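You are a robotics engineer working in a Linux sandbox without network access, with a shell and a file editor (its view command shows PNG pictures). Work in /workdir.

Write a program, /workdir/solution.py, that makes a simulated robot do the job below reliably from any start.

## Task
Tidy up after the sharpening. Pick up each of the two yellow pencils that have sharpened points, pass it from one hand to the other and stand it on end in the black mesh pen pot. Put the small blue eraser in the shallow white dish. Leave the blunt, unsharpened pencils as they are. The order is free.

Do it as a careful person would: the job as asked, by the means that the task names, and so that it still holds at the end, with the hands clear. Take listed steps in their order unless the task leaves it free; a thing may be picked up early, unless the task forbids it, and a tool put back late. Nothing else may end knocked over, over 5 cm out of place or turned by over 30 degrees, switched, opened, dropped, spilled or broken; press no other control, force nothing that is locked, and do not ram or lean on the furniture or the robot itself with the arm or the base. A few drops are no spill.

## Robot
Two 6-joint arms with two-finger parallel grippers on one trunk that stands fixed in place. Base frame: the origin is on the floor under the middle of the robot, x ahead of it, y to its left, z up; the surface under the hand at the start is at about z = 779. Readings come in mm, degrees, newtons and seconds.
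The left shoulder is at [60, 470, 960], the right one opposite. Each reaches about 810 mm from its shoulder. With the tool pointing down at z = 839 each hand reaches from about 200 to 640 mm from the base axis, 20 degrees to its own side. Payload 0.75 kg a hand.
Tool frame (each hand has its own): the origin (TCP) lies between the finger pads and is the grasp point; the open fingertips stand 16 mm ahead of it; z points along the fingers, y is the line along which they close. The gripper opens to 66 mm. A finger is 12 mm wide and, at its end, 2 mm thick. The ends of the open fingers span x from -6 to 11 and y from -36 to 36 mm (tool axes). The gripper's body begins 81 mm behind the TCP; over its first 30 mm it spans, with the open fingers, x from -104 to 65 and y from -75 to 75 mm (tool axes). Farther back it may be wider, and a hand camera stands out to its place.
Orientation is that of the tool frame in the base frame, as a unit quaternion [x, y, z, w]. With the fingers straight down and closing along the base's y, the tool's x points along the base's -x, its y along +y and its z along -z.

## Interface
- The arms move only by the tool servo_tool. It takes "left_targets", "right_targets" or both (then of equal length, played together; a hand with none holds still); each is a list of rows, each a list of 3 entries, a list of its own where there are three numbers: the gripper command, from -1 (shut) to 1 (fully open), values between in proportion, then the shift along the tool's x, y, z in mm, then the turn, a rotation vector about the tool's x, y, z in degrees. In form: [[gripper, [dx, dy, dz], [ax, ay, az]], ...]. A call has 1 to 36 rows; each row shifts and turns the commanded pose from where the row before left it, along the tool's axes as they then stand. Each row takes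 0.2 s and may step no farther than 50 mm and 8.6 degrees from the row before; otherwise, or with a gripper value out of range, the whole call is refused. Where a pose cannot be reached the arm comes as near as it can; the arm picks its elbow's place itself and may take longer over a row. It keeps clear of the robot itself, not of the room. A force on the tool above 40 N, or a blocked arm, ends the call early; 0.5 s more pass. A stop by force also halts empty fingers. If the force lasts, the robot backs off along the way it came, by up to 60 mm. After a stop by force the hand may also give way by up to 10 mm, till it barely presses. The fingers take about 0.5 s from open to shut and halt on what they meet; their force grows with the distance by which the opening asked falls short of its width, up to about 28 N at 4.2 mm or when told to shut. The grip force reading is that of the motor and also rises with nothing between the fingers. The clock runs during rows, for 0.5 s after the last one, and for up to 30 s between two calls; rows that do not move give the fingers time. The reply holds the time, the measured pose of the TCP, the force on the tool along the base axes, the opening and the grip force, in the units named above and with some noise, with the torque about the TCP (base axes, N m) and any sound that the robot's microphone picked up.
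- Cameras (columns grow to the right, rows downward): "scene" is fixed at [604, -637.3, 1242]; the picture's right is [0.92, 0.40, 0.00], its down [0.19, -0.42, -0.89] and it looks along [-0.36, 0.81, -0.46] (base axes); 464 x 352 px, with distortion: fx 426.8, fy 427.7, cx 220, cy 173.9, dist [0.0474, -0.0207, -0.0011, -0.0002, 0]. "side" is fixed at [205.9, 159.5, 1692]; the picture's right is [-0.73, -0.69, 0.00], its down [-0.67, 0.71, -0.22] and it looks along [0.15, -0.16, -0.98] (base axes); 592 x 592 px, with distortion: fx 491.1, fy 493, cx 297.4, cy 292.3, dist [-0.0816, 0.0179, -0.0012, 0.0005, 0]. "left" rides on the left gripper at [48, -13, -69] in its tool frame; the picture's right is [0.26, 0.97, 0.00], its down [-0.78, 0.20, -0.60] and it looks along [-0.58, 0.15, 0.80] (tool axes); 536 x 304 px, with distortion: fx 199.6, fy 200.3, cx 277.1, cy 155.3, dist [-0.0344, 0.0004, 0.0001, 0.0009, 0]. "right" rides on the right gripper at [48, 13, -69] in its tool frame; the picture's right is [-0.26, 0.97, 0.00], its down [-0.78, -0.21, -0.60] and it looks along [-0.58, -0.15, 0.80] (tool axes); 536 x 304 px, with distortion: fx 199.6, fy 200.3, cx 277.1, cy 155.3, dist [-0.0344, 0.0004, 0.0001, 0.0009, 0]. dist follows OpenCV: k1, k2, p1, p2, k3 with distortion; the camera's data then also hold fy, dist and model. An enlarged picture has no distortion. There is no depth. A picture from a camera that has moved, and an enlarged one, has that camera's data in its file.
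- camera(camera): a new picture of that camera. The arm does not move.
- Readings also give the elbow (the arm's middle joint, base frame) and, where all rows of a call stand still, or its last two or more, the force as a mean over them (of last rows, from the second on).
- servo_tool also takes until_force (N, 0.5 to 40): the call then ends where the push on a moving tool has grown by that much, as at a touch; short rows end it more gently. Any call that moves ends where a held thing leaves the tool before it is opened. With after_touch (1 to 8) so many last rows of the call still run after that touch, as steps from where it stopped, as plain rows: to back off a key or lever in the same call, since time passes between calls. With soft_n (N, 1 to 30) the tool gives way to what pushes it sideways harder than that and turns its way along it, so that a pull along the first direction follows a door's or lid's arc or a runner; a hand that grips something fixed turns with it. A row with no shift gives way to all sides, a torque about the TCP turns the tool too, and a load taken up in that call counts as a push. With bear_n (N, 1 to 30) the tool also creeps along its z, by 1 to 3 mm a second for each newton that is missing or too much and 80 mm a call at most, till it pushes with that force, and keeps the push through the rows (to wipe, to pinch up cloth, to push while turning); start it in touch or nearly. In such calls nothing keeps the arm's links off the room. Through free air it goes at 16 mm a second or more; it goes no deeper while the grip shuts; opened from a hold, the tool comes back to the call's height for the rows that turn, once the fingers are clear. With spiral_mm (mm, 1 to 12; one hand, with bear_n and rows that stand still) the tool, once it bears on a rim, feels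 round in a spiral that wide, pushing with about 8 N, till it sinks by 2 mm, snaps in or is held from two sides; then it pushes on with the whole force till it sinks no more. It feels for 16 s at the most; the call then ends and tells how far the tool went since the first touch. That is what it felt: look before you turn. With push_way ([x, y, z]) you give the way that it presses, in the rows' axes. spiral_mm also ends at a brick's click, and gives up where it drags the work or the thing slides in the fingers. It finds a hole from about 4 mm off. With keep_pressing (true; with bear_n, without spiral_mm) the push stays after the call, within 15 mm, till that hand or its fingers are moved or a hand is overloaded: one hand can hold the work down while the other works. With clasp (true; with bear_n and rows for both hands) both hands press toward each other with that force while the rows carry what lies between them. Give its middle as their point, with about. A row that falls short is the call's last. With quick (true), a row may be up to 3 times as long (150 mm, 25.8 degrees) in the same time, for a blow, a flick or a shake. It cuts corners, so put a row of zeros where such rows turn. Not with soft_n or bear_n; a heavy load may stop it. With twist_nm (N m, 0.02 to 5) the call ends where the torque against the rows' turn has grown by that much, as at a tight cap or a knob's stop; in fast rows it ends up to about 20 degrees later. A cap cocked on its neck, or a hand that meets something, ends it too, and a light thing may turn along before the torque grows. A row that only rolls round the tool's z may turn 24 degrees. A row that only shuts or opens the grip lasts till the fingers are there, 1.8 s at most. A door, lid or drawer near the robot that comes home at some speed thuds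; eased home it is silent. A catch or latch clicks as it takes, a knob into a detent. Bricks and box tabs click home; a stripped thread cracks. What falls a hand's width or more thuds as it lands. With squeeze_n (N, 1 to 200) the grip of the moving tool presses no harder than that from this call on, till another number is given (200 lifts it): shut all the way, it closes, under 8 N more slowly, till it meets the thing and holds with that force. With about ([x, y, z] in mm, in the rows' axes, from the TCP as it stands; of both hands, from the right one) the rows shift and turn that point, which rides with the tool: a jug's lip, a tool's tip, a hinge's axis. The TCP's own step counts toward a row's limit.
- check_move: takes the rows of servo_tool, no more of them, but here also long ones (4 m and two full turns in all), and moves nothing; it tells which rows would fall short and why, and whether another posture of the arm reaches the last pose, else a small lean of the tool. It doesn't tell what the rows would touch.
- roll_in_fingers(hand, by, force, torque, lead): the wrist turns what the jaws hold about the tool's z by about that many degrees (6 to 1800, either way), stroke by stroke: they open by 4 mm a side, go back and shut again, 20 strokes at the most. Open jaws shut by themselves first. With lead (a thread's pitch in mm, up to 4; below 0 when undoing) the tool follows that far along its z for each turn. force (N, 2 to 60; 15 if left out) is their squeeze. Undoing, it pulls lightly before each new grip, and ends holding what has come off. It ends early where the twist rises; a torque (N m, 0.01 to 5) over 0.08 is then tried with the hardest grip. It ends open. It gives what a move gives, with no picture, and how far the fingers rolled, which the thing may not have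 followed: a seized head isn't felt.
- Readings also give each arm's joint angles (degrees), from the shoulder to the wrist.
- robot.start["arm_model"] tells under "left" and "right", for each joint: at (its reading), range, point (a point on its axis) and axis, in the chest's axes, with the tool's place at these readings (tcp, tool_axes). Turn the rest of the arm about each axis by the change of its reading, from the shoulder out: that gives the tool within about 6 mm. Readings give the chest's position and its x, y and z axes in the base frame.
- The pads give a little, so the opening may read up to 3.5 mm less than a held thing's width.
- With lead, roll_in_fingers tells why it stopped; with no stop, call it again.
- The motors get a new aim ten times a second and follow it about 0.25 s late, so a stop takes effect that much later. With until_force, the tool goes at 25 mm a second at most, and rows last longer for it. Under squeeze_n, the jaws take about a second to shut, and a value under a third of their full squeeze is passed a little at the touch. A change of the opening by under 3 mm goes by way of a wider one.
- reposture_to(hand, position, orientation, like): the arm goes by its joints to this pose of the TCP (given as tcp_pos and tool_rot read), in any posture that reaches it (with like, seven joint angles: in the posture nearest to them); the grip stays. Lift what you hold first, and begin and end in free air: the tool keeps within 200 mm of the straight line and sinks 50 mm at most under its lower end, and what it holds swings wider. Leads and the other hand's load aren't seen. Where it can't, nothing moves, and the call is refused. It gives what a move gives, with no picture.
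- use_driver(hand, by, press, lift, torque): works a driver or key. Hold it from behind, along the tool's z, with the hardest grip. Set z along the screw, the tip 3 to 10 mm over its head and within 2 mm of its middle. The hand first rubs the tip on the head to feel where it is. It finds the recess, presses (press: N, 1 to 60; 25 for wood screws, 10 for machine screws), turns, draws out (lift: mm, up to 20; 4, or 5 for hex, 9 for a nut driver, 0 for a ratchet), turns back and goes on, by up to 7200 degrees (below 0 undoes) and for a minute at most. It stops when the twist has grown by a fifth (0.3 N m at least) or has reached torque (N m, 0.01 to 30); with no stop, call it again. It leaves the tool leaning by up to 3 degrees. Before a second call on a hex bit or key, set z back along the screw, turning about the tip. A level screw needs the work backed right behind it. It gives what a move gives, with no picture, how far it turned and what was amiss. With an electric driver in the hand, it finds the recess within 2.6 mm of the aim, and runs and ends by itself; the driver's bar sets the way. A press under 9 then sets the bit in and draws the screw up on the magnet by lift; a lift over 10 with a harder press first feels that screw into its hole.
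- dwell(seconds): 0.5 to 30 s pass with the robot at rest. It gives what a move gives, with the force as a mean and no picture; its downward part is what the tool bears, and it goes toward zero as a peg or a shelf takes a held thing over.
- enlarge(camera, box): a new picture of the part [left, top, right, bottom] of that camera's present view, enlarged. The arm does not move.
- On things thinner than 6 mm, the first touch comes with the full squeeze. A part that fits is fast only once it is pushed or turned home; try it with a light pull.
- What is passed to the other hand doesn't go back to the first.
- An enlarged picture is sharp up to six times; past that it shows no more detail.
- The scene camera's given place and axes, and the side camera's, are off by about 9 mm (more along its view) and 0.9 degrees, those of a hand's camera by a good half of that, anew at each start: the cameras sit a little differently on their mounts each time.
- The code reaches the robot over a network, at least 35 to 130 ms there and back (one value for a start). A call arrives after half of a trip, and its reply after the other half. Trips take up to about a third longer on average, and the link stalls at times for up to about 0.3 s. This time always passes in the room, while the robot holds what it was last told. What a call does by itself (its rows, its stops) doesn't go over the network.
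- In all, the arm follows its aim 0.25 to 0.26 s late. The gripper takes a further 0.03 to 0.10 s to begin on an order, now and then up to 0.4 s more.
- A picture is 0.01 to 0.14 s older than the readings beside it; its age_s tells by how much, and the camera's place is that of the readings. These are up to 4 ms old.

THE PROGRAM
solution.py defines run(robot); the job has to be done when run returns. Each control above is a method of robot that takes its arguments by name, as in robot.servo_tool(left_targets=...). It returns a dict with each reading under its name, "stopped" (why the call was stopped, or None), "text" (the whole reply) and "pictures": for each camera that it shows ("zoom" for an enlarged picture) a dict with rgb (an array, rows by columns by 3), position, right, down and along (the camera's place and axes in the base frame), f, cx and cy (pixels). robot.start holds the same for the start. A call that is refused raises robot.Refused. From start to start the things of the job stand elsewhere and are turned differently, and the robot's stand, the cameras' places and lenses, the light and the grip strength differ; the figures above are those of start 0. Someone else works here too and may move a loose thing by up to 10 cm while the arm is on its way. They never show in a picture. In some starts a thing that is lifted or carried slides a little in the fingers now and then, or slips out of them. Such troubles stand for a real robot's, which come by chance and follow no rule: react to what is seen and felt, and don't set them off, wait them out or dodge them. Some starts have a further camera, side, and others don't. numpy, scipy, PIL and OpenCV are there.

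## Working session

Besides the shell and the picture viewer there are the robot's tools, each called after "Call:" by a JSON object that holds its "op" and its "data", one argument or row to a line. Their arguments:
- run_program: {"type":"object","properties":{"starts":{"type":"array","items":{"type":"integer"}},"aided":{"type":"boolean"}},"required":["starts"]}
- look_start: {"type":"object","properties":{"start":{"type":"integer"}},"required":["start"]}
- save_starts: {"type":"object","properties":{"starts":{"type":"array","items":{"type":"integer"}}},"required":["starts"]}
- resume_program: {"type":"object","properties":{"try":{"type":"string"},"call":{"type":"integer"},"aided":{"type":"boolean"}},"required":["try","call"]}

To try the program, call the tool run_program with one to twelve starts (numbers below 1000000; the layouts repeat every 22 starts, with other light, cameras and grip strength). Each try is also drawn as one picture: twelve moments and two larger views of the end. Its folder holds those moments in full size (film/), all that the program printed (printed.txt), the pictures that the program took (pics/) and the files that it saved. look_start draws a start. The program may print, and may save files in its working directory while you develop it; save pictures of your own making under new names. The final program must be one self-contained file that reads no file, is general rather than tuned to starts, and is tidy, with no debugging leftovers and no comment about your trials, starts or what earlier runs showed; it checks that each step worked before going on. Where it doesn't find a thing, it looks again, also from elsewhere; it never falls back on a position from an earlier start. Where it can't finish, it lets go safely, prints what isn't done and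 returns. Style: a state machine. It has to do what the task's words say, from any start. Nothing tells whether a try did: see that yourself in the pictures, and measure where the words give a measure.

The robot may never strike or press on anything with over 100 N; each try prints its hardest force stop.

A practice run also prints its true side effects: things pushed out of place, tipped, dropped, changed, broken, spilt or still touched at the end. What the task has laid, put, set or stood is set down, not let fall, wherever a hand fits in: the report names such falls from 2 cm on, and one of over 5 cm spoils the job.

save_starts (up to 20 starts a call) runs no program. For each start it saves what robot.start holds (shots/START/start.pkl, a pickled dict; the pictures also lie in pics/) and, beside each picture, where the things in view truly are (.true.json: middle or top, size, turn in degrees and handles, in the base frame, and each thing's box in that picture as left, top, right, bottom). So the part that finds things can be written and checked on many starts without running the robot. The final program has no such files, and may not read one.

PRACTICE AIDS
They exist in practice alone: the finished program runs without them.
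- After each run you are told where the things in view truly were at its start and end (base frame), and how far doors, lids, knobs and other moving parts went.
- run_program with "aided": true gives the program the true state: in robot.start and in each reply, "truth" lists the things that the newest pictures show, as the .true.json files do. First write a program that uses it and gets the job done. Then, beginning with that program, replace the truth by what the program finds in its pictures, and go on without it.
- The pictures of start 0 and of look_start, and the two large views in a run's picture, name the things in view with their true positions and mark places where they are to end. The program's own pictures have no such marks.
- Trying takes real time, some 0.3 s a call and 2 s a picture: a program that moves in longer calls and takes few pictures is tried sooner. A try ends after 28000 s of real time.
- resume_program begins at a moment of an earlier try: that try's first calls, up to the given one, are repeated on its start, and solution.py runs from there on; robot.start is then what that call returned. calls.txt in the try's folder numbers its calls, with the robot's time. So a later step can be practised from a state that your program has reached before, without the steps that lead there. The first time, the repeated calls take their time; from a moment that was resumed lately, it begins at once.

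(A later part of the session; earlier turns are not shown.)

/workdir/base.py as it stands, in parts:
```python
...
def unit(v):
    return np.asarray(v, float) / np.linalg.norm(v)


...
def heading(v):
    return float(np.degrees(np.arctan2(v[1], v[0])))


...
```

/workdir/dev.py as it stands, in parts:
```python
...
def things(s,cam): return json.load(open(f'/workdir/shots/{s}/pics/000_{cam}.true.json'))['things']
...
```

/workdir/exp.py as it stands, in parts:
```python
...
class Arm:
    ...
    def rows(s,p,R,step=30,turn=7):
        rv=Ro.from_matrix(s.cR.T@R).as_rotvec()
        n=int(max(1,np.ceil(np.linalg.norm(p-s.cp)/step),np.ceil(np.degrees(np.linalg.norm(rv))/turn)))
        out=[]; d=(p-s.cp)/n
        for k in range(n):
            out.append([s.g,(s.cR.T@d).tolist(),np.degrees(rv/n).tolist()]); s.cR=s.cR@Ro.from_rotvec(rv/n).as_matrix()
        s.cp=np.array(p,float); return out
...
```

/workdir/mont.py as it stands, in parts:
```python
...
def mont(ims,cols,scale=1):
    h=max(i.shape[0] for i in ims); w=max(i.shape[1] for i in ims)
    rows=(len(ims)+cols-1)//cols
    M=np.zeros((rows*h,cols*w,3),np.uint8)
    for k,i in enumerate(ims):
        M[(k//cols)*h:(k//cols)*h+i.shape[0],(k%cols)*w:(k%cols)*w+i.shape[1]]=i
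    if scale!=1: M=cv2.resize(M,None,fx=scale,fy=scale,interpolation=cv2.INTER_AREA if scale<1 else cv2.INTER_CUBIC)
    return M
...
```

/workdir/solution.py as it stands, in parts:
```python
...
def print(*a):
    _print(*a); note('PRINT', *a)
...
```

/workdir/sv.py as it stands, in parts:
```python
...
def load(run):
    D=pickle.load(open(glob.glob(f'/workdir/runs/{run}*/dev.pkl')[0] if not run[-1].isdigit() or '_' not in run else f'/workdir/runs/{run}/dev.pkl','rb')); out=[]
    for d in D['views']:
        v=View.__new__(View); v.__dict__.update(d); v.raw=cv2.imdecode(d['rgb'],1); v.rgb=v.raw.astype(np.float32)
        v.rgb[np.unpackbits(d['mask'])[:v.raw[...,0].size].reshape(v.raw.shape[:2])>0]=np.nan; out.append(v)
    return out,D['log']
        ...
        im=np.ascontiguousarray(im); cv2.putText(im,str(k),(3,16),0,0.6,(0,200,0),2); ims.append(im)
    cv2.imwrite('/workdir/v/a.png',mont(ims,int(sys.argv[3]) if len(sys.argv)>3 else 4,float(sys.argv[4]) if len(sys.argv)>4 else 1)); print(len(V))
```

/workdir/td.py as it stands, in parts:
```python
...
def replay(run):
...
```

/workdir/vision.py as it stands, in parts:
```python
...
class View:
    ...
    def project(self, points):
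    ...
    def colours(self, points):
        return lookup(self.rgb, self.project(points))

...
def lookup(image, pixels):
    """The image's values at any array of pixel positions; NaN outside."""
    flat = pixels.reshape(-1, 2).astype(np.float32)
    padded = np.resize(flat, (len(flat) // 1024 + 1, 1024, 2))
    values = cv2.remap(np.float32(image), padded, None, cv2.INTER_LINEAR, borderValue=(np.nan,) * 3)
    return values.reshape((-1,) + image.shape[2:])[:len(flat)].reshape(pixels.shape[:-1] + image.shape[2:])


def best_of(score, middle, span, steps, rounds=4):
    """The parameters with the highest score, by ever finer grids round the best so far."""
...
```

```bash
cd /workdir && for s in 2 6 13; do echo "--- $s"; cut -c1-200 runs/009_start$s/notes.txt | grep  "PRINT\|handover\|taking\|grasp\|straddle\|EVENT\|calib\|foot\|touched" | head -42; done
```

```text
--- 2
[c4 v1 7s] calib left [-3.25  1.79 16.5 ] 44.32
[c6 v2 10s] calib left [-3.25  1.79 16.5 ] 93.43
[c17 v9 25s] calib right [ 2.6  -0.97 -0.6 ] 94.83
[c31 v13 42s] straddle [478.91 -29.15 800.05] [ 1.36  1.18 -0.47]
[c32 v13 43s] grasp right 0.0 [-42.8    1.04  15.96] [-0.99 -0.01  0.15]
[c33 v13 44s] PRINT PICK_PENCIL: the right hand did not get the pencil
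[c37 v13 51s] EVENT stopped in row 3 (right hand): the force on the tool passed its limit at 40 N (the readings are from after the stop); the commanded pose is now the measured one None
[c37 v13 51s] PRINT RECOVER: the right arm was stopped: stopped in row 3 (right hand): the force on the tool passed its limit at 40 N (the readings are from after the stop); the commanded pose is now 
[c39 v13 53s] EVENT stopped in row 3 (right hand): the force on the tool passed its limit at 40 N (the readings are from after the stop); the commanded pose is now the measured one None
[c39 v13 53s] PRINT RECOVER: the right arm was stopped: stopped in row 3 (right hand): the force on the tool passed its limit at 40 N (the readings are from after the stop); the commanded pose is now 
[c41 v13 56s] EVENT stopped in row 3 (right hand): the force on the tool passed its limit at 40 N (the readings are from after the stop); the commanded pose is now the measured one None
[c41 v13 56s] PRINT RECOVER: the right arm was stopped: stopped in row 3 (right hand): the force on the tool passed its limit at 40 N (the readings are from after the stop); the commanded pose is now 
[c61 v17 84s] straddle [ 473.   -109.58  789.81] [0.89 2.4  0.76]
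[c62 v17 86s] grasp right 6.2 [-40.56   2.13  20.56] [-0.99  0.02  0.15]
[c68 v19 101s] handover [[ 461.63 -120.94  950.3 ] [ 444.08 -115.2  1055.05] [ 459.48 -120.23  963.11] [ 443.91 -115.14 1056.07]] [-0.16  0.05  0.98] [ 29.88 -50.62 111.86]
[c73 v20 107s] taking [-11.24  10.15  27.1 ] [-0.96 -0.05 -0.28]
[c76 v21 110s] taking [-3.18 -4.39 -0.91] [-0.96  0.02 -0.28]
[c78 v22 112s] taking [ 0.31  0.82 -1.53] [-0.96 -0.02 -0.27]
[c80 v22 114s] grasp left 0.0 [61.35  8.46 15.26] [-0.96 -0.03 -0.27]
[c81 v22 116s] PRINT PASS_PENCIL: the left hand did not get the pencil
[c90 v24 132s] handover [[ 458.92 -115.76  969.55] [ 447.69 -117.17 1061.36] [ 458.09 -115.86  976.39] [ 447.82 -117.15 1060.32]] [-0.12 -0.02  0.99] [ 33.51 -52.18 111.95]
[c92 v25 135s] taking [-3.92 11.63 28.54] [-0.96 -0.02 -0.28]
[c95 v26 138s] taking [-2.1  -1.38 -0.84] [-0.96 -0.   -0.28]
[c97 v26 140s] grasp left 0.0 [59.33  4.77 16.94] [-0.96 -0.02 -0.28]
[c98 v26 142s] PRINT PASS_PENCIL: the left hand did not get the pencil
[c107 v28 157s] handover [[ 446.2   -98.33  974.28] [ 440.9  -102.26 1053.49] [ 446.    -98.48  977.31] [ 440.98 -102.2  1052.21]] [-0.07 -0.05  1.  ] [ 25.53 -36.15 107.14]
[c110 v29 161s] taking [-1.66  6.7  27.25] [-0.96 -0.04 -0.27]
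[c114 v30 166s] taking [-0.88  3.45 -1.35] [-0.96  0.   -0.27]
[c117 v31 168s] taking [ 0.63 -1.6  -0.91] [-0.96 -0.01 -0.27]
[c119 v31 171s] grasp left 2.0 [63.04  4.4  16.11] [-0.96 -0.02 -0.27]
[c129 v33 193s] foot [-6.99  0.67  1.46] [ 0.21 -0.09  0.97] [ 0.18 -0.13  0.97] 157.28
[c141 v34 209s] touched True [2.54 0.09 9.41]
[c141 v34 209s] PRINT STAND_PENCIL: the pencil is not in the left hand
[c176 v43 264s] straddle [479.69 -30.09 790.79] [1.54 1.43 0.44]
[c177 v43 265s] grasp right 6.2 [-41.25   0.5   20.1 ] [-0.99  0.01  0.15]
[c183 v45 280s] handover [[ 453.52 -112.48  982.63] [ 443.32 -117.2  1057.95] [ 453.69 -112.39  981.33] [ 443.38 -117.18 1057.54]] [-0.13 -0.06  0.99] [ 28.3  -52.03 103.89]
[c188 v46 286s] taking [-2.74 10.97 27.21] [-0.96 -0.01 -0.27]
[c192 v47 291s] taking [-1.34  1.42 -1.84] [-0.96  0.01 -0.27]
[c194 v47 294s] grasp left 0.0 [60.52  5.22 15.29] [-0.96 -0.01 -0.27]
[c195 v47 295s] PRINT PASS_PENCIL: the left hand did not get the pencil
[c204 v49 310s] handover [[ 450.93  -98.98  970.63] [ 444.54 -104.79 1049.89] [ 450.48  -99.38  976.13] [ 444.57 -104.77 1049.62]] [-0.08 -0.07  0.99] [ 28.74 -40.98 101.86]
[c207 v50 314s] taking [-2.91  8.43 27.01] [-0.96 -0.04 -0.27]
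--- 6
[c4 v1 7s] calib left [-3.74  6.01  9.9 ] 4.86
[c6 v2 10s] calib left [-3.74  6.01  9.6 ] 89.49
[c19 v10 27s] calib right [  1.46   2.11 -12.  ] 86.19
[c35 v14 45s] straddle [423.73 -87.16 790.3 ] [ 2.29  1.21 -0.12]
[c36 v14 46s] grasp right 6.9 [-41.24   1.05  18.32] [-0.99 -0.    0.14]
[c44 v16 66s] handover [[ 439.18 -231.21  968.46] [ 427.56 -208.98 1108.87] [ 437.12 -227.27  993.37] [ 428.43 -210.64 1098.38]] [-0.08  0.16  0.98] [ 12.08 -54.43 160.27]
[c46 v17 68s] PRINT PASS_PENCIL: the left hand does not see the pencil
[c55 v19 84s] handover [[  83.69  531.89 1208.3 ] [-147.4  1030.96  624.47] [  93.94  509.75 1234.21] [ -35.75  789.84  906.55]] [-0.29  0.62 -0.73] [-449.45  938.06  -17.55]
[c55 v19 84s] PRINT PASS_PENCIL: the pencil does not stand as expected in the right hand
[c64 v21 100s] handover [[ 666.28 -718.85  812.99] [ 668.37 -716.4  1304.4 ] [ 666.33 -718.79  824.47] [ 667.94 -716.9  1203.86]] [0. 0. 1.] [ 252.52 -561.07  356.9 ]
[c64 v21 100s] PRINT PASS_PENCIL: the pencil does not stand as expected in the right hand
[c73 v23 115s] handover [[ 601.81 -574.67  853.91] [ 504.1  -369.52 1171.79] [ 593.27 -556.73  881.71] [ 515.67 -393.82 1134.15]] [-0.25  0.53  0.81] [  90.92 -220.98  228.02]
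[c73 v23 115s] PRINT PASS_PENCIL: the pencil does not stand as expected in the right hand
[c82 v25 130s] handover [[ 466.86 -288.14  942.26] [ 444.44 -240.47 1118.42] [ 463.34 -280.67  969.88] [ 446.64 -245.14 1101.13]] [-0.12  0.26  0.96] [ 30.46 -88.31 173.34]
[c82 v25 130s] PRINT PASS_PENCIL: the pencil does not stand as expected in the right hand
[c91 v27 145s] handover [[ 489.65 -330.14  933.01] [ 471.42 -291.54 1142.7 ] [ 487.95 -326.56  952.48] [ 473.57 -296.1  1117.9 ]] [-0.09  0.18  0.98] [  56.38 -138.59  196.95]
[c91 v27 145s] PRINT PASS_PENCIL: the pencil does not stand as expected in the right hand
[c100 v29 160s] handover [[ 219.27  232.29 1114.41] [ 190.69  288.35  921.29] [ 223.08  224.83 1140.14] [ 200.2   269.69  985.57]] [-0.14  0.28 -0.95] [-214.14  421.84   64.16]
[c100 v29 160s] PRINT PASS_PENCIL: the pencil does not stand as expected in the right hand
[c109 v31 175s] handover [[ 35285.24 -72359.   -21711.64] [ -1512.29   3776.83   -497.9 ] [ 19893.72 -40513.23 -12838.45] [ -2157.45   5111.69   -125.97]] [-0.42  0.87  0.24] [-2567.38  5256.77 -1060.
[c109 v31 175s] PRINT PASS_PENCIL: the pencil does not stand as expected in the right hand
[c118 v33 190s] handover [[  970.07 -1339.32   611.88] [  976.43 -1333.81  1535.36] [  969.95 -1339.43   593.97] [  975.17 -1334.9   1352.35]] [0.01 0.01 1.  ] [  560.05 -1178.28   590.16]
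[c118 v33 190s] PRINT PASS_PENCIL: the pencil does not stand as expected in the right hand
[c127 v35 205s] handover [[-1761.58  4374.02  2430.61] [ 1013.27 -1440.71  1613.38] [-1445.95  3712.61  2337.65] [ 1329.   -2102.33  1520.39]] [ 0.43 -0.9  -0.13] [  592.23 -1274.92   679.95]
[c127 v35 205s] PRINT PASS_PENCIL: the pencil does not stand as expected in the right hand
[c167 v41 264s] straddle [ 464.21 -286.26  789.18] [-0.23  0.29  0.94]
[c168 v41 265s] grasp right 16.2 [ 0.52 -0.38 12.31] [-1.    0.02  0.06]
[c199 v45 312s] straddle [ 416.63 -107.45  804.91] [24.03  1.23  1.56]
[c206 v46 320s] straddle [396.55 -93.84 809.24] [ 4.65 -2.97 -1.26]
[c207 v46 321s] grasp left 16.8 [ 4.72 -4.58  9.76] [-0.87 -0.03  0.5 ]
[c292 v89 444s] EVENT stopped in row 19 (left hand): the held thing left the tool; the commanded pose is now the measured one thud
[c292 v89 444s] PRINT PLACE_ERASER: the left arm was stopped: stopped in row 19 (left hand): the held thing left the tool; the commanded pose is now the measured one
[c293 v89 444s] PRINT RECOVER: the eraser is not in the left hand
[c326 v104 497s] PRINT PICK_ERASER: the left hand cannot get there
[c331 v105 509s] PRINT PICK_ERASER: the left hand cannot get there
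[c336 v106 521s] PRINT PICK_ERASER: the left hand cannot get there
[c341 v107 533s] PRINT PICK_ERASER: the left hand cannot get there
[c346 v108 545s] PRINT PICK_ERASER: the left hand cannot get there
[c351 v109 556s] PRINT PICK_ERASER: the left hand cannot get there
[c354 v109 564s] PRINT Not done: 2 of the sharpened pencils not seen standing in the pot.
[c354 v109 564s] PRINT Not done: the blue eraser is not seen in the dish.
--- 13
[c4 v1 7s] calib left [-2.27  7.15  7.2 ] 58.4
[c15 v8 23s] calib right [ 5.2  -4.71  9.3 ] 96.07
[c29 v12 40s] straddle [478.   -20.8  796.89] [ 1.    0.36 -0.29]
[c30 v12 41s] grasp right 0.0 [-38.87  -1.55  25.92] [-0.96 -0.01  0.27]
[c31 v12 42s] PRINT PICK_PENCIL: the right hand did not get the pencil
[c52 v16 73s] straddle [ 476.09 -102.    791.9 ] [-17.87   1.32  -0.52]
[c62 v17 85s] straddle [494.43 -97.76 791.36] [ 0.76 -1.6   0.07]
[c63 v17 87s] grasp right 6.6 [-42.43  -1.49  18.24] [-0.99 -0.    0.14]
[c69 v19 103s] handover [[ 454.76  -18.71  977.56] [ 463.6   -27.25  993.79] [ 439.25   -3.74  949.07] [ 473.35  -36.66 1011.69]] [ 0.43 -0.42  0.8 ] [50.72 33.18 65.13]
[c69 v19 103s] PRINT PASS_PENCIL: the pencil does not stand as expected in the right hand
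[c76 v20 117s] PRINT PASS_PENCIL: the left hand does not see the pencil
[c83 v21 130s] PRINT PASS_PENCIL: the left hand does not see the pencil
[c90 v22 144s] PRINT PASS_PENCIL: the left hand does not see the pencil
[c99 v24 160s] handover [[ 458.91  -21.99  974.56] [ 467.93  -30.31  990.72] [ 441.79   -6.19  943.87] [ 479.57  -41.05 1011.58]] [ 0.44 -0.41  0.8 ] [56.92 27.07 66.52]
[c99 v24 160s] PRINT PASS_PENCIL: the pencil does not stand as expected in the right hand
[c106 v25 174s] PRINT PASS_PENCIL: the left hand does not see the pencil
[c115 v27 190s] handover [[ 458.59  -21.71  968.91] [ 468.39  -30.11  985.66] [ 441.57   -7.11  939.8 ] [ 479.85  -39.93 1005.25]] [ 0.46 -0.4   0.79] [56.46 29.93 65.65]
[c115 v27 190s] PRINT PASS_PENCIL: the pencil does not stand as expected in the right hand
[c124 v29 206s] handover [[ 458.72  -20.18  973.25] [ 468.09  -28.94  990.02] [ 441.87   -4.41  943.08] [ 480.71  -40.75 1012.61]] [ 0.44 -0.42  0.79] [57.16 28.64 69.48]
[c124 v29 206s] PRINT PASS_PENCIL: the pencil does not stand as expected in the right hand
[c133 v31 222s] handover [[ 459.17  -22.21  971.71] [ 467.84  -30.58  987.61] [ 443.     -6.6   942.04] [ 477.84  -40.23 1005.96]] [ 0.43 -0.42  0.8 ] [54.41 30.01 63.3 ]
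[c133 v31 222s] PRINT PASS_PENCIL: the pencil does not stand as expected in the right hand
[c171 v37 282s] straddle [ 571.62 -183.77  803.17] [ 7.91  0.4  -0.33]
[c178 v38 291s] straddle [ 563.7  -182.37  809.54] [4.5  0.5  0.18]
[c179 v38 292s] grasp right 0.1 [ 6.67  0.03 11.9 ] [-1.    0.    0.06]
[c180 v38 294s] PRINT PICK_ERASER: the right hand did not get the eraser
[c205 v42 330s] straddle [ 572.97 -183.28  790.  ] [ 1.96 -2.92  0.03]
[c206 v42 331s] grasp right 15.6 [ 2.45 -3.86 11.91] [-1.   -0.    0.06]
[c245 v46 391s] straddle [489.58 -92.35 790.72] [0.68 3.98 2.84]
[c246 v46 392s] grasp left 16.0 [ 2.41  3.2  12.17] [-0.8   0.05  0.6 ]
[c247 v46 394s] PRINT PICK_ERASER: the left hand stayed behind
[c249 v46 397s] PRINT RECOVER: the left hand stayed behind
[c276 v52 438s] PRINT Not done: 2 of the sharpened pencils not seen standing in the pot.
```

```bash
cd /workdir && cat > sv2.py <<'E'
"""python sv2.py cols scale RUN:[views] ..."""
import sys; from sv import *
ims=[]
for a in sys.argv[3:]:
    run,ks=a.split(':'); V,_=load(run)
    for k in eval(ks):
        if k>=len(V): continue
        v=V[k]; im=bgr(255*(v.raw/255.)**0.7)
        for p in v.marks: cv2.circle(im,tuple(np.round(np.clip(p,-999,1999)).astype(int).tolist()),3,(255,0,255),1)
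        if im.shape[1]!=536: f=min(340/im.shape[1],304/im.shape[0]); im=cv2.resize(im,None,fx=f,fy=f,interpolation=cv2.INTER_AREA)
        else: im=im[:,110:450]
        im=np.ascontiguousarray(im); cv2.putText(im,run.split('start')[1]+':'+str(k),(3,16),0,0.6,(0,200,0),2); ims.append(im)
cv2.imwrite('/workdir/v/a.png',mont(ims,int(sys.argv[1]),float(sys.argv[2])))
E
python sv2.py 5 0.9 009_start2:[18,19,20,21,22] 009_start6:[15,16,17,18,19] 009_start13:[18,19,20,23,24]
```

```text
(no output)
```

View /workdir/v/a.png

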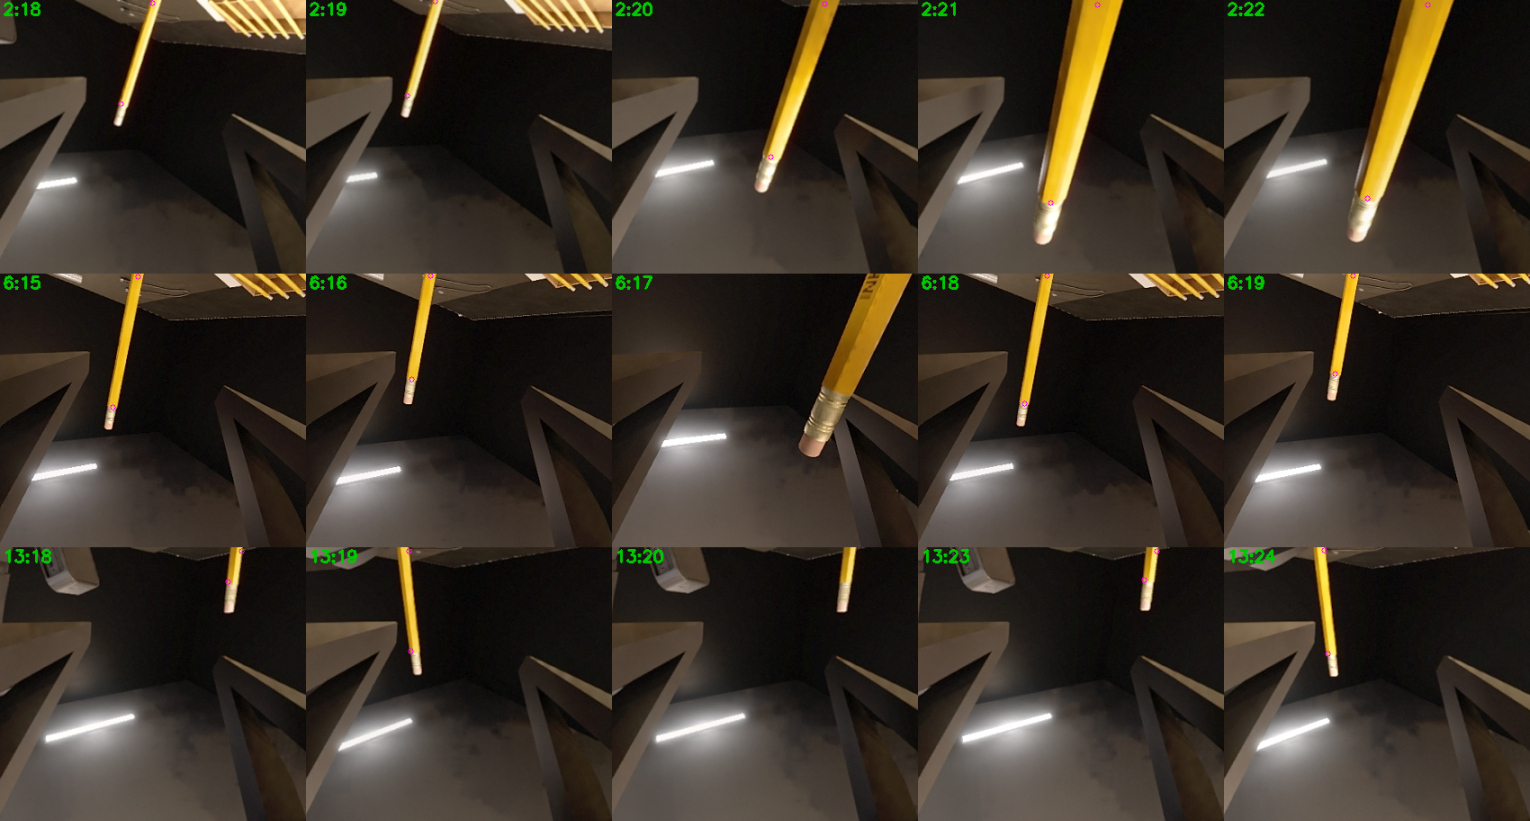

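```bash
cd /workdir && python - <<'E'
from sv import *
from base import *
np.set_printoptions(precision=1,suppress=True,linewidth=200)
print([t for t in things(0,'side') if 'pencil' in t['name']][:1])
for run,ks in(('008_start1',[13,14,15,16]),('009_start2',[18,19,20,21,22]),('009_start6',[15,16,18,19]),('009_start13',[18,19])):
    V,log=load(run)
    for k in ks:
        v=V[k]; g=v.raw.mean(-1)*(v.raw.min(-1)>200); g[:150]=0; g[:,240:]=0
        ys,xs=np.nonzero(g>0); j=np.argsort(xs)[-8:]; p=np.array([xs[j].mean(),ys[j].mean()])
        n=cv2.undistortPoints(p.reshape(1,1,2),np.array([[v.focal[0],0,v.centre[0]],[0,v.focal[1],v.centre[1]],[0,0,1]]),v.dist)[0,0]
        d=unit(v.rot@np.r_[n,1]); print(run,k,v.pos,'yaw',round(heading(v.rot[:,2]),1),'lamp az/el',round(heading(d),2),round(np.degrees(np.arcsin(d[2])),2))
E
python sv2.py 5 0.9 009_start13:[13,14,15,16,17] 009_start1:[12,25,11,31,38]
```

```text
[{'name': 'sharpened pencil', 'centre': [460.0, -30.0, 789.0], 'size': [190.0, 8.0, 7.0], 'yaw': 180.0, 'tilt': 0, 'foot_top_z': [785.0, 792.0], 'box': [240, 207, 310, 272]}]
008_start1 13 [ 328.5   66.9 1017.9] yaw -46.0 lamp az/el -64.21 33.32
008_start1 14 [ 352.5   82.  1011.6] yaw -42.7 lamp az/el -64.97 33.54
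008_start1 15 [ 353.1   31.8 1013.3] yaw -45.5 lamp az/el -64.27 33.9
008_start1 16 [ 370.4    8.4 1004.9] yaw -45.8 lamp az/el -64.47 34.42
009_start2 18 [ 337.4   53.  1021.3] yaw -45.7 lamp az/el -68.4 34.25
009_start2 19 [ 351.6   59.2 1022.4] yaw -43.8 lamp az/el -68.64 34.11
009_start2 20 [ 389.1  -43.5 1010.3] yaw -50.9 lamp az/el -68.42 35.7
009_start2 21 [ 415.8  -61.3 1015. ] yaw -51.9 lamp az/el -68.71 36.03
009_start2 22 [ 413.4  -64.1 1017.2] yaw -51.0 lamp az/el -68.64 35.98
009_start6 15 [ 336.7  -28.5 1034.8] yaw -50.3 lamp az/el -65.49 38.55
009_start6 16 [ 347.   -26.  1060.4] yaw -49.7 lamp az/el -65.32 37.94
009_start6 18 [ 339.1  -26.2 1032.3] yaw -50.2 lamp az/el -65.56 36.97
009_start6 19 [ 347.7  -28.7 1058.4] yaw -49.8 lamp az/el -64.93 38.11
009_start13 18 [ 329.4   61.  1036.3] yaw -46.3 lamp az/el -55.49 31.86
009_start13 19 [380.1  99.2 978.4] yaw -38.6 lamp az/el -51.91 32.51
```

View /workdir/v/a.png

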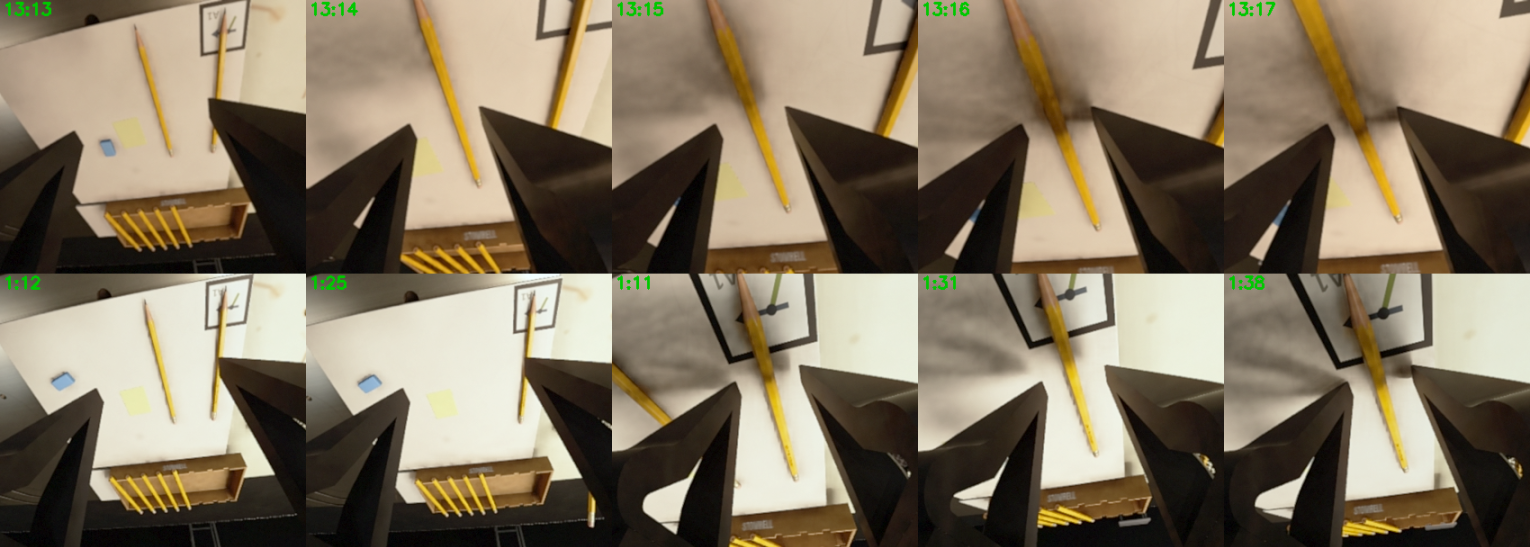

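```bash
cd /workdir && cat > t12.py <<'E'
from sv import *
from vision import *
np.set_printoptions(precision=2,suppress=True,linewidth=200)
def ray(v,p):
    n=cv2.undistortPoints(np.float64(p).reshape(1,1,2),np.array([[v.focal[0],0,v.centre[0]],[0,v.focal[1],v.centre[1]],[0,0,1]]),v.dist)[0,0]
    return unit(v.rot@np.r_[n,1])
def widths(view,a,b):
    """a,b: unit rays to the ends"""
    across=unit(np.cross(a,b)); share=np.linspace(0.04,0.94,24)
    rays=a+share[:,None]*(b-a); rays/=np.linalg.norm(rays,axis=1,keepdims=True)
    t=np.arange(-0.16,0.16,0.001)
    rgb=view.colours(view.pos+100*(rays[:,None]+t[:,None]*across))
    chroma=np.nan_to_num(rgb[...,0]-rgb[...,2]); chroma/=np.maximum(np.percentile(chroma[:,150:170],80,axis=1),30)[:,None]
    chroma=np.clip(chroma,0,0.7)
    out=[]
    for side in(-1,1):
        def score(rows):
            at=side*(rows[:,:1]+(rows[:,1:]-rows[:,:1])*share)
            f=lambda d:np.nan_to_num(lookup(chroma,np.stack([(at+side*d-t[0])/0.001,np.broadcast_to(np.arange(len(share)),at.shape)],-1)))
            return (f(-0.003)-f(0.003)+0.5*(f(-0.007)-f(0.007))).mean(-1)
        r,val=best_of(score,[0.05,0.05],[0.055,0.055],[45,45],3); out.append((r,val))
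    return out,across
if __name__=='__main__':
  ims=[]
  for run,ks in(('008_start1',[13,14,15,16,29,30,31,32]),('009_start1',[16,17,18,19,39,40,41,42]),('009_start2',[18,19,20,21,22,23,24,25,26,27,28,29,30,31]),('009_start6',[15,16,18,19]),('009_start13',[18,19])):
    V,log=load(run)
    for k in ks:
        v=V[k]
        if len(v.marks)<2: continue
        a,b=ray(v,v.marks[0]),ray(v,v.marks[1])
        ((l,vl),(r,vr)),across=widths(v,a,b); w=l+r
        A,B=[v.pos+unit(e+(r[i]-l[i])/2*across)*7.7/w[i] for i,e in enumerate((a,b))]
        print(run,k,'w px',w*200,round(vl,2),round(vr,2),'A',A,'B',B,'way',unit(B-A),'dist',round(np.linalg.norm(B-v.pos),1))
        im=bgr(255*(v.raw/255.)**.7); im=cv2.resize(im,None,fx=2,fy=2,interpolation=cv2.INTER_CUBIC)
        for i,e in enumerate((a,b)):
            for p in v.project(v.pos+100*np.array([e-l[i]*across,e+r[i]*across])): cv2.circle(im,tuple(np.round(p*2+.5).astype(int).tolist()),1,(255,0,255),-1)
        c=int(v.marks[1][0]*2); ims.append(im[:540,max(c-50,0):c+130])
  cv2.imwrite('v/a.png',mont(ims[::2],9,.9))
E
python t12.py
```

```text
008_start1 13 w px [6.38 6.62] 0.36 0.59 A [ 470.92 -112.31  940.75] B [ 471.54 -112.77 1053.83] way [ 0.01 -0.    1.  ] dist 232.5
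008_start1 14 w px [5.75 6.  ] 0.36 0.64 A [ 474.63 -147.21  946.18] B [ 471.23 -139.57 1063.43] way [-0.03  0.06  1.  ] dist 256.7
008_start1 15 w px [13.13 14.75] 0.44 0.49 A [424.02 -50.8  969.44] B [ 419.42  -44.12 1040.51] way [-0.06  0.09  0.99] dist 104.4
008_start1 16 w px [18.13 17.  ] 0.56 0.38 A [423.15 -50.07 972.96] B [ 426.25  -51.83 1043.18] way [ 0.04 -0.02  1.  ] dist 90.6
008_start1 29 w px [10.5  11.88] 0.43 0.61 A [412.91 -40.48 988.11] B [ 406.43  -31.29 1047.03] way [-0.11  0.15  0.98] dist 129.7
008_start1 30 w px [11.38 11.88] 0.49 0.61 A [411.81 -31.03 985.61] B [ 410.18  -26.99 1045.27] way [-0.03  0.07  1.  ] dist 129.7
008_start1 31 w px [13.38 15.62] 0.52 0.39 A [422.74 -52.54 981.29] B [ 415.43  -43.15 1047.4 ] way [-0.11  0.14  0.98] dist 98.6
008_start1 32 w px [18.   19.38] 0.55 0.32 A [422.94 -52.59 980.33] B [ 418.32  -46.28 1046.9 ] way [-0.07  0.09  0.99] dist 79.5
009_start1 16 w px [ 9.62 11.5 ] 0.37 0.56 A [420.39 -52.43 969.26] B [ 410.82  -35.   1040.09] way [-0.13  0.24  0.96] dist 133.9
009_start1 17 w px [10.25 11.  ] 0.34 0.65 A [419.61 -46.86 974.48] B [ 418.26  -37.85 1041.22] way [-0.02  0.13  0.99] dist 140.0
009_start1 18 w px [13.5  13.75] 0.49 0.43 A [421.15 -53.32 974.06] B [ 423.25  -49.68 1043.74] way [0.03 0.05 1.  ] dist 112.0
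009_start1 19 w px [18.75 15.38] 0.56 0.32 A [419.69 -52.09 973.78] B [ 430.29  -56.54 1048.46] way [ 0.14 -0.06  0.99] dist 100.2
009_start1 39 w px [10.38 12.13] 0.37 0.62 A [ 415.71  -40.71 1007.66] B [ 406.24  -28.38 1069.14] way [-0.15  0.19  0.97] dist 127.0
009_start1 40 w px [11.38 11.88] 0.37 0.62 A [ 413.55  -29.85 1005.98] B [ 412.26  -26.27 1067.27] way [-0.02  0.06  1.  ] dist 129.7
009_start1 41 w px [12.63 15.88] 0.5 0.39 A [425.85 -52.76 999.61] B [ 416.41  -40.47 1069.19] way [-0.13  0.17  0.98] dist 97.0
009_start1 42 w px [17.25 19.75] 0.54 0.31 A [ 425.24  -52.17 1003.15] B [ 420.22  -45.37 1069.01] way [-0.08  0.1   0.99] dist 78.0
009_start2 18 w px [ 9.63 10.75] 0.35 0.58 A [427.28 -69.49 971.09] B [ 414.7   -65.2  1045.46] way [-0.17  0.06  0.98] dist 143.3
009_start2 19 w px [ 9.63 10.5 ] 0.36 0.63 A [432.54 -71.84 979.02] B [ 421.17  -67.49 1047.32] way [-0.16  0.06  0.98] dist 146.7
009_start2 20 w px [24.5  22.88] 0.58 0.33 A [435.48 -83.9  997.33] B [ 428.23  -84.86 1046.25] way [-0.15 -0.02  0.99] dist 67.3
009_start2 21 w px [36.25 29.75] 0.47 0.4 A [ 444.21  -92.01 1007.53] B [ 435.74  -90.08 1053.08] way [-0.18  0.04  0.98] dist 51.8
009_start2 22 w px [34.25 26.88] 0.54 0.39 A [ 446.83  -93.15 1009.42] B [ 439.12  -93.94 1058.81] way [-0.15 -0.02  0.99] dist 57.3
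009_start2 23 w px [ 9.25 10.75] 0.33 0.59 A [431.32 -74.86 985.24] B [ 415.67  -65.26 1053.6 ] way [-0.22  0.14  0.97] dist 143.3
009_start2 24 w px [ 9.88 10.5 ] 0.34 0.64 A [431.07 -68.11 992.11] B [ 422.83  -67.53 1053.35] way [-0.13  0.01  0.99] dist 146.7
009_start2 25 w px [23.88 24.13] 0.65 0.35 A [ 438.41  -83.04 1012.41] B [ 432.92  -84.71 1054.21] way [-0.13 -0.04  0.99] dist 63.8
009_start2 26 w px [34.13 30.25] 0.49 0.38 A [ 450.11  -89.93 1014.59] B [ 442.23  -89.33 1060.36] way [-0.17  0.01  0.99] dist 50.9
009_start2 27 w px [ 9.62 10.75] 0.34 0.59 A [429.2  -71.96 984.28] B [ 419.11  -66.39 1048.78] way [-0.15  0.09  0.98] dist 143.3
009_start2 28 w px [ 9.75 10.25] 0.36 0.65 A [432.74 -71.26 985.81] B [ 426.69  -70.75 1047.75] way [-0.1   0.01  1.  ] dist 150.2
009_start2 29 w px [19.25 21.  ] 0.6 0.34 A [ 437.63  -81.94 1002.16] B [ 431.98  -81.26 1047.08] way [-0.12  0.01  0.99] dist 73.3
009_start2 30 w px [22.   21.38] 0.66 0.34 A [454.37 -91.59 999.56] B [ 450.1   -93.28 1054.4 ] way [-0.08 -0.03  1.  ] dist 72.0
009_start2 31 w px [23.25 23.12] 0.62 0.37 A [ 452.89  -90.03 1003.24] B [ 448.23  -90.51 1052.8 ] way [-0.09 -0.01  1.  ] dist 66.6
009_start6 15 w px [11.   10.75] 0.75 0.65 A [ 397.01 -148.61  995.54] B [ 396.93 -148.78 1084.11] way [-0. -0.  1.] dist 143.3
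009_start6 16 w px [10.5  11.38] 0.76 0.69 A [ 404.19 -154.16 1017.74] B [ 400.73 -147.74 1085.45] way [-0.05  0.09  0.99] dist 135.4
009_start6 18 w px [10.75 11.  ] 0.77 0.66 A [ 396.31 -151.49  992.79] B [ 394.08 -146.37 1078.58] way [-0.03  0.06  1.  ] dist 140.0
009_start6 19 w px [10.75 11.88] 0.74 0.65 A [ 405.89 -153.19 1017.84] B [ 401.94 -144.55 1079.9 ] way [-0.06  0.14  0.99] dist 129.7
009_start13 18 w px [10.12 10.75] 0.71 0.64 A [446.74 -17.69 979.98] B [ 446.82  -12.59 1000.  ] way [0.   0.25 0.97] dist 143.3
009_start13 19 w px [10.5  11.13] 0.72 0.58 A [447.89 -26.2  943.91] B [ 459.35  -11.06 1005.28] way [0.18 0.24 0.96] dist 138.4
```

View /workdir/v/a.png

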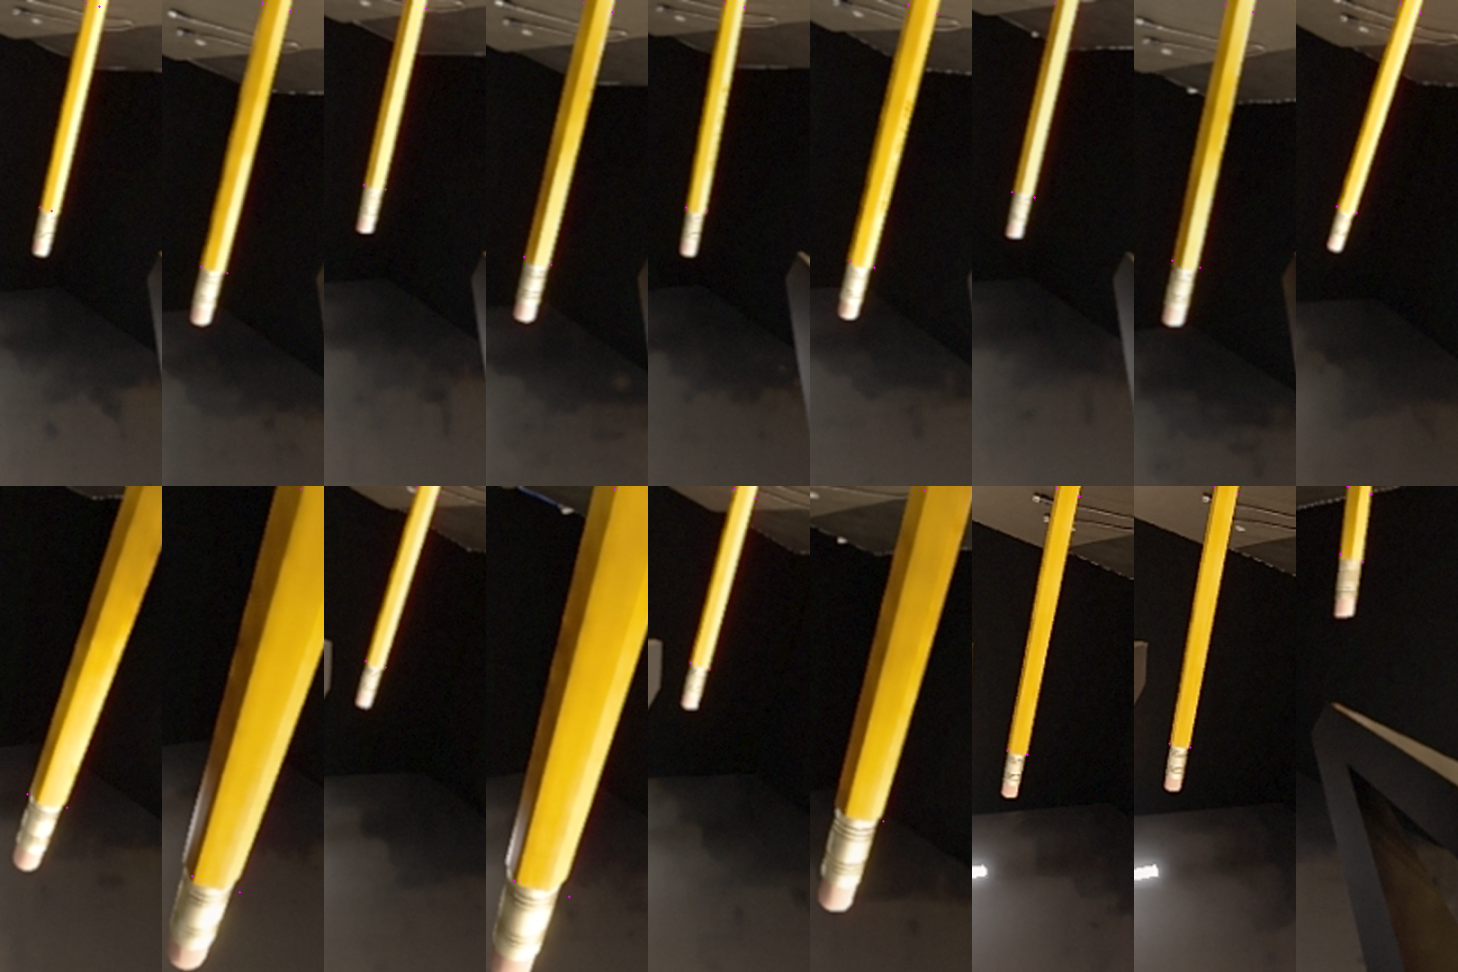

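```bash
cd /workdir && grep -n -B3 -A6 "until_force\|bear_n" runs/004_start0/solution.py | cut -c1-200 | head -50; tail -30 runs/004_start0/printed.txt | cut -c1-200; python td.py 009_start2 "[(31,43)]"; python td.py 009_start13 "[(244,251)]"
```

```text
26-    for k in range(10):
27-        R.go(R.cp+[0,0,2]); R.show('up')
28-    R.go([410,-230,830],ori()); R.show('pre')
29:    r=R.go([410,-230,780],step=2,until_force=4); R.show('touch'); print(r['text'])
30-    r=R.send([[0,[0,0,0],[0,0,0]]]*3); R.show('zero')
31-    R.send([[0,[0,0,-10],[0,0,0]]]*3); R.show('up30')
32-    print(time.time()-t)
up 43.0 [ 410.3 -227.8  801. ] err [ 0.3  2.2 -1. ] [ 0.46 -0.11  0.34] F [ 3.7  4.  -1.1] gap 32.9 0.1
up 43.8 [ 409.2 -228.9  801. ] err [-0.8  1.1 -3. ] [0.23 0.34 0.46] F [-0.9  1.1 -2.9] gap 32.9 0.1
up 44.5 [ 408.8 -229.1  801.1] err [-1.2  0.9 -4.9] [0.11 0.34 0.46] F [ 1.8  0.6 -3.6] gap 32.9 0.1
pre 45.3 [ 405.3 -231.1  815.9] err [ -4.7  -1.1 -14.1] [-0.69  1.49  0.46] F [-1.6 -2.1 -9.8] gap 32.9 0.1
STOP stopped in row 3 (right hand): the force on the tool changed by as much as was asked; the commanded pose now lies on the row's line, as far along as the tool got
touch 46.4 [ 405.3 -231.4  816.4] err [-4.7 -1.4 36.4] [-0.8   1.6   0.46] F [-3.4 -3.1 -1. ] gap 32.9 0.1
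time: 46.4
left_tcp_pos: [300.0, 250.3, 1049.0]
left_tool_rot: [0.258, 0.966, 0.0, -0.002]
left_wrist_force: [4.9, -3.7, 4.9]
left_ft_torque: [0.2, 0.27, -0.02]
left_finger_gap: 66.1
left_finger_force: 0.0
left_joint angles: [42.5, -6.2, 0.0, 99.3, 0.0, 87.2, 12.6]
left_elbow: [80.6, 452.8, 1264.4]
right_tcp_pos: [405.3, -231.4, 816.4]
right_tool_rot: [-0.004, 1.0, -0.007, -0.014]
right_wrist_force: [-3.4, -3.1, -1.0]
right_ft_torque: [0.27, -0.25, 0.03]
right_finger_gap: 32.9
right_finger_force: 0.1
right_joint angles: [34.5, 27.0, 0.0, 100.9, 0.3, 53.9, 33.9]
right_elbow: [214.6, -360.9, 1201.9]
right joints allow a turn about the tool's z of: [140.0, -210.0]
chest position: [0.1, -0.1, 960.1]
chest axes: [[1.0, 0.0, 0.0], [0.0, 1.0, 0.0], [0.0, 0.0, 1.0]]
stopped in row 3 (right hand): the force on the tool changed by as much as was asked; the commanded pose now lies on the row's line, as far along as the tool got
zero 47.6 [ 405.4 -231.4  816.4] err [-4.6 -1.4 36.4] [-0.8   1.49  0.46] F [-4.3 -3.2 -1.2] gap 32.9 0.0
up30 48.7 [ 401.2 -233.9  833.8] err [-8.8 -3.9 53.8] [-1.72  2.98  0.46] F [-2.1 -1.  -9.1] gap 32.9 0.0
82.91834354400635
32 r 2 p [477.9 -29.5 809.6] p-cmd [-1.4 -1.3 -8.7] F [11.8 13.1 -0.2] q [60.3  39.25 74.49] lag [-0.68 -0.29  0.3 ] 0.0
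33 r 2 p [478.3 -29.1 812.4] p-cmd [-1.  -0.9 -5.9] F [ 1.1  0.7 -0.3] q [60.47 38.38 75.29] lag [-0.85  0.59 -0.49] 25.0
34 r 2 p [478.  -29.3 809.6] p-cmd [-1.3 -1.1 -8.7] F [10.2 11.  -0.5] q [60.39 39.09 74.58] lag [-0.76 -0.12  0.22] 30.0
35 r 7 p [467.7 -30.8 858.9] p-cmd [ -2.4  -4.4 -25.1] F [ 0.8  0.1 -8.4] q [56.36 37.42 81.42] lag [-2.38 -0.   -0.33] 30.0
36 r 6 p [468.1 -29.  891.2] p-cmd [ -1.   -1.1 -12.3] F [-10.6 -12.5  -6.7] q [56.26 31.47 87.04] lag [-1.41  0.49 -0.44] 66.0
37 r 20 p [468.4 -30.6 906.5] p-cmd [0. 0. 0.] F [-22.5 -27.4  -5.5] q [53.81 33.37 86.31] lag [0. 0. 0.] 66.0
38 r 2 p [468.4 -30.5 906.2] p-cmd [ 0.   0.1 -0.3] F [-23.  -27.3  -5. ] q [53.84 33.37 86.28] lag [-0.03  0.    0.03] 66.0
39 r 20 p [467.9 -29.9 913. ] p-cmd [0. 0. 0.] F [-24.5 -27.5  -6.1] q [52.88 33.96 85.95] lag [0. 0. 0.] 66.0
40 r 2 p [467.9 -29.8 913.1] p-cmd [0.  0.1 0.1] F [-22.6 -26.6  -5.8] q [52.92 33.87 86.  ] lag [-0.04  0.09 -0.06] 66.0
41 r 20 p [466.4 -30.9 919.6] p-cmd [0. 0. 0.] F [-22.4 -26.4  -5.9] q [50.97 36.4  84.63] lag [0. 0. 0.] 66.0
42 r 2 p [466.6 -30.7 919.3] p-cmd [ 0.2  0.2 -0.3] F [-22.6 -26.5  -5.8] q [50.97 36.47 84.48] lag [ 0.   -0.07  0.15] 66.0
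43 r 19 p [ 267.4 -241.1 1053.6] p-cmd [-0.2  2.  -4.8] F [9.4 8.5 6.4] q [-26.51 121.    58.59] lag [-0.49 -0.48  0.71] 66.0

244 l 3 p [484.6 -87.7 801.2] p-cmd [ 1.   1.2 -2. ] F [-0.1  0.8  2.1] q [62.75 43.29 37.57] lag [-0.4   0.59 -0.64] 44.2
246 l 2 p [485.9 -87.3 801.9] p-cmd [ 2.3  1.6 -1.3] F [-9.2 14.3  1.8] q [62.86 42.94 37.83] lag [-0.51  0.94 -0.9 ] 16.0
247 l 6 p [482.  -84.9 818.7] p-cmd [ -2.3   5.4 -32.8] F [-1.9  3.  -9.2] q [61.38 41.81 42.32] lag [-2.93  0.59 -0.6 ] 16.0
248 l 2 p [482.  -85.2 819.6] p-cmd [ -2.3   5.1 -31.9] F [-1.1  1.9 -9. ] q [61.26 41.93 42.17] lag [-2.82  0.47 -0.45] 16.0
249 l 6 p [482.8 -88.8 883.5] p-cmd [ -1.5   2.  -32.7] F [-1.3  2.1 -9.4] q [56.29 40.23 46.52] lag [-2.91  0.54 -0.43] 16.0
250 l 2 p [483.  -89.  884.7] p-cmd [ -1.3   1.8 -31.5] F [-0.2  0.6 -9.2] q [56.35 39.89 46.8 ] lag [-2.97  0.88 -0.72] 16.0
251 l 17 p [323.8 180.5 994.4] p-cmd [ 2.  -2.5 -4.7] F [ 10.1 -11.9  -0.1] q [ 3.59 98.43 72.2 ] lag [-1.1   0.51  0.06] 16.0
```

```bash
cd /workdir && cat > t13.py <<'E'
from td import *
import cv2
cols=[(255,0,0),(0,160,0),(0,0,255),(200,0,200),(0,160,200),(0,0,0),(200,200,0),(120,120,120),(0,100,255),(100,0,100)]
im=np.full((700,1500,3),255,np.uint8); c=0
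for run in('008_start1','009_start2','009_start6','009_start13'):
    O=replay(run)
    for h in('left','right'):
        L=[o for o in O if o['h']==h]
        for a,b in zip(L[:-1],L[1:]):
            if a['q'] is None or b['q'] is None or b['qc'] is None or b['r']['stopped'] or b['n']<5: continue
            d=b['q']-a['q']; lag=b['qc']-b['q']; reach=np.hypot(b['p'][0]-60,abs(b['p'][1]-(470 if h=='left' else -470)))
            for n,j in enumerate((0,1,2,3,4,5)):
                if abs(d[j])>1.0:
                    x=int((n%3)*500+(reach-250)*0.9); y=int((n//3)*400+(150 if n<3 else 130)-lag[j]*75)
                    cv2.drawMarker(im,(x,y),cols[c],cv2.MARKER_CROSS if d[j]>0 else cv2.MARKER_DIAMOND,6)
        c+=1
for n in range(6):
    for l in(-3,-2,-1,0,1):
        y=int((n//3)*400+(150 if n<3 else 130)-l*75); cv2.line(im,((n%3)*500,y),((n%3)*500+480,y),(200,200,200),1); cv2.putText(im,str(l),((n%3)*500,y),0,.4,(0,0,0))
    cv2.putText(im,f'j{n+1} (+ cross, - diamond) reach 250..780',((n%3)*500+30,(n//3)*400+15),0,.5,(0,0,0))
cv2.imwrite('v/a.png',im)
E
python t13.py
```

```text
(no output)
```

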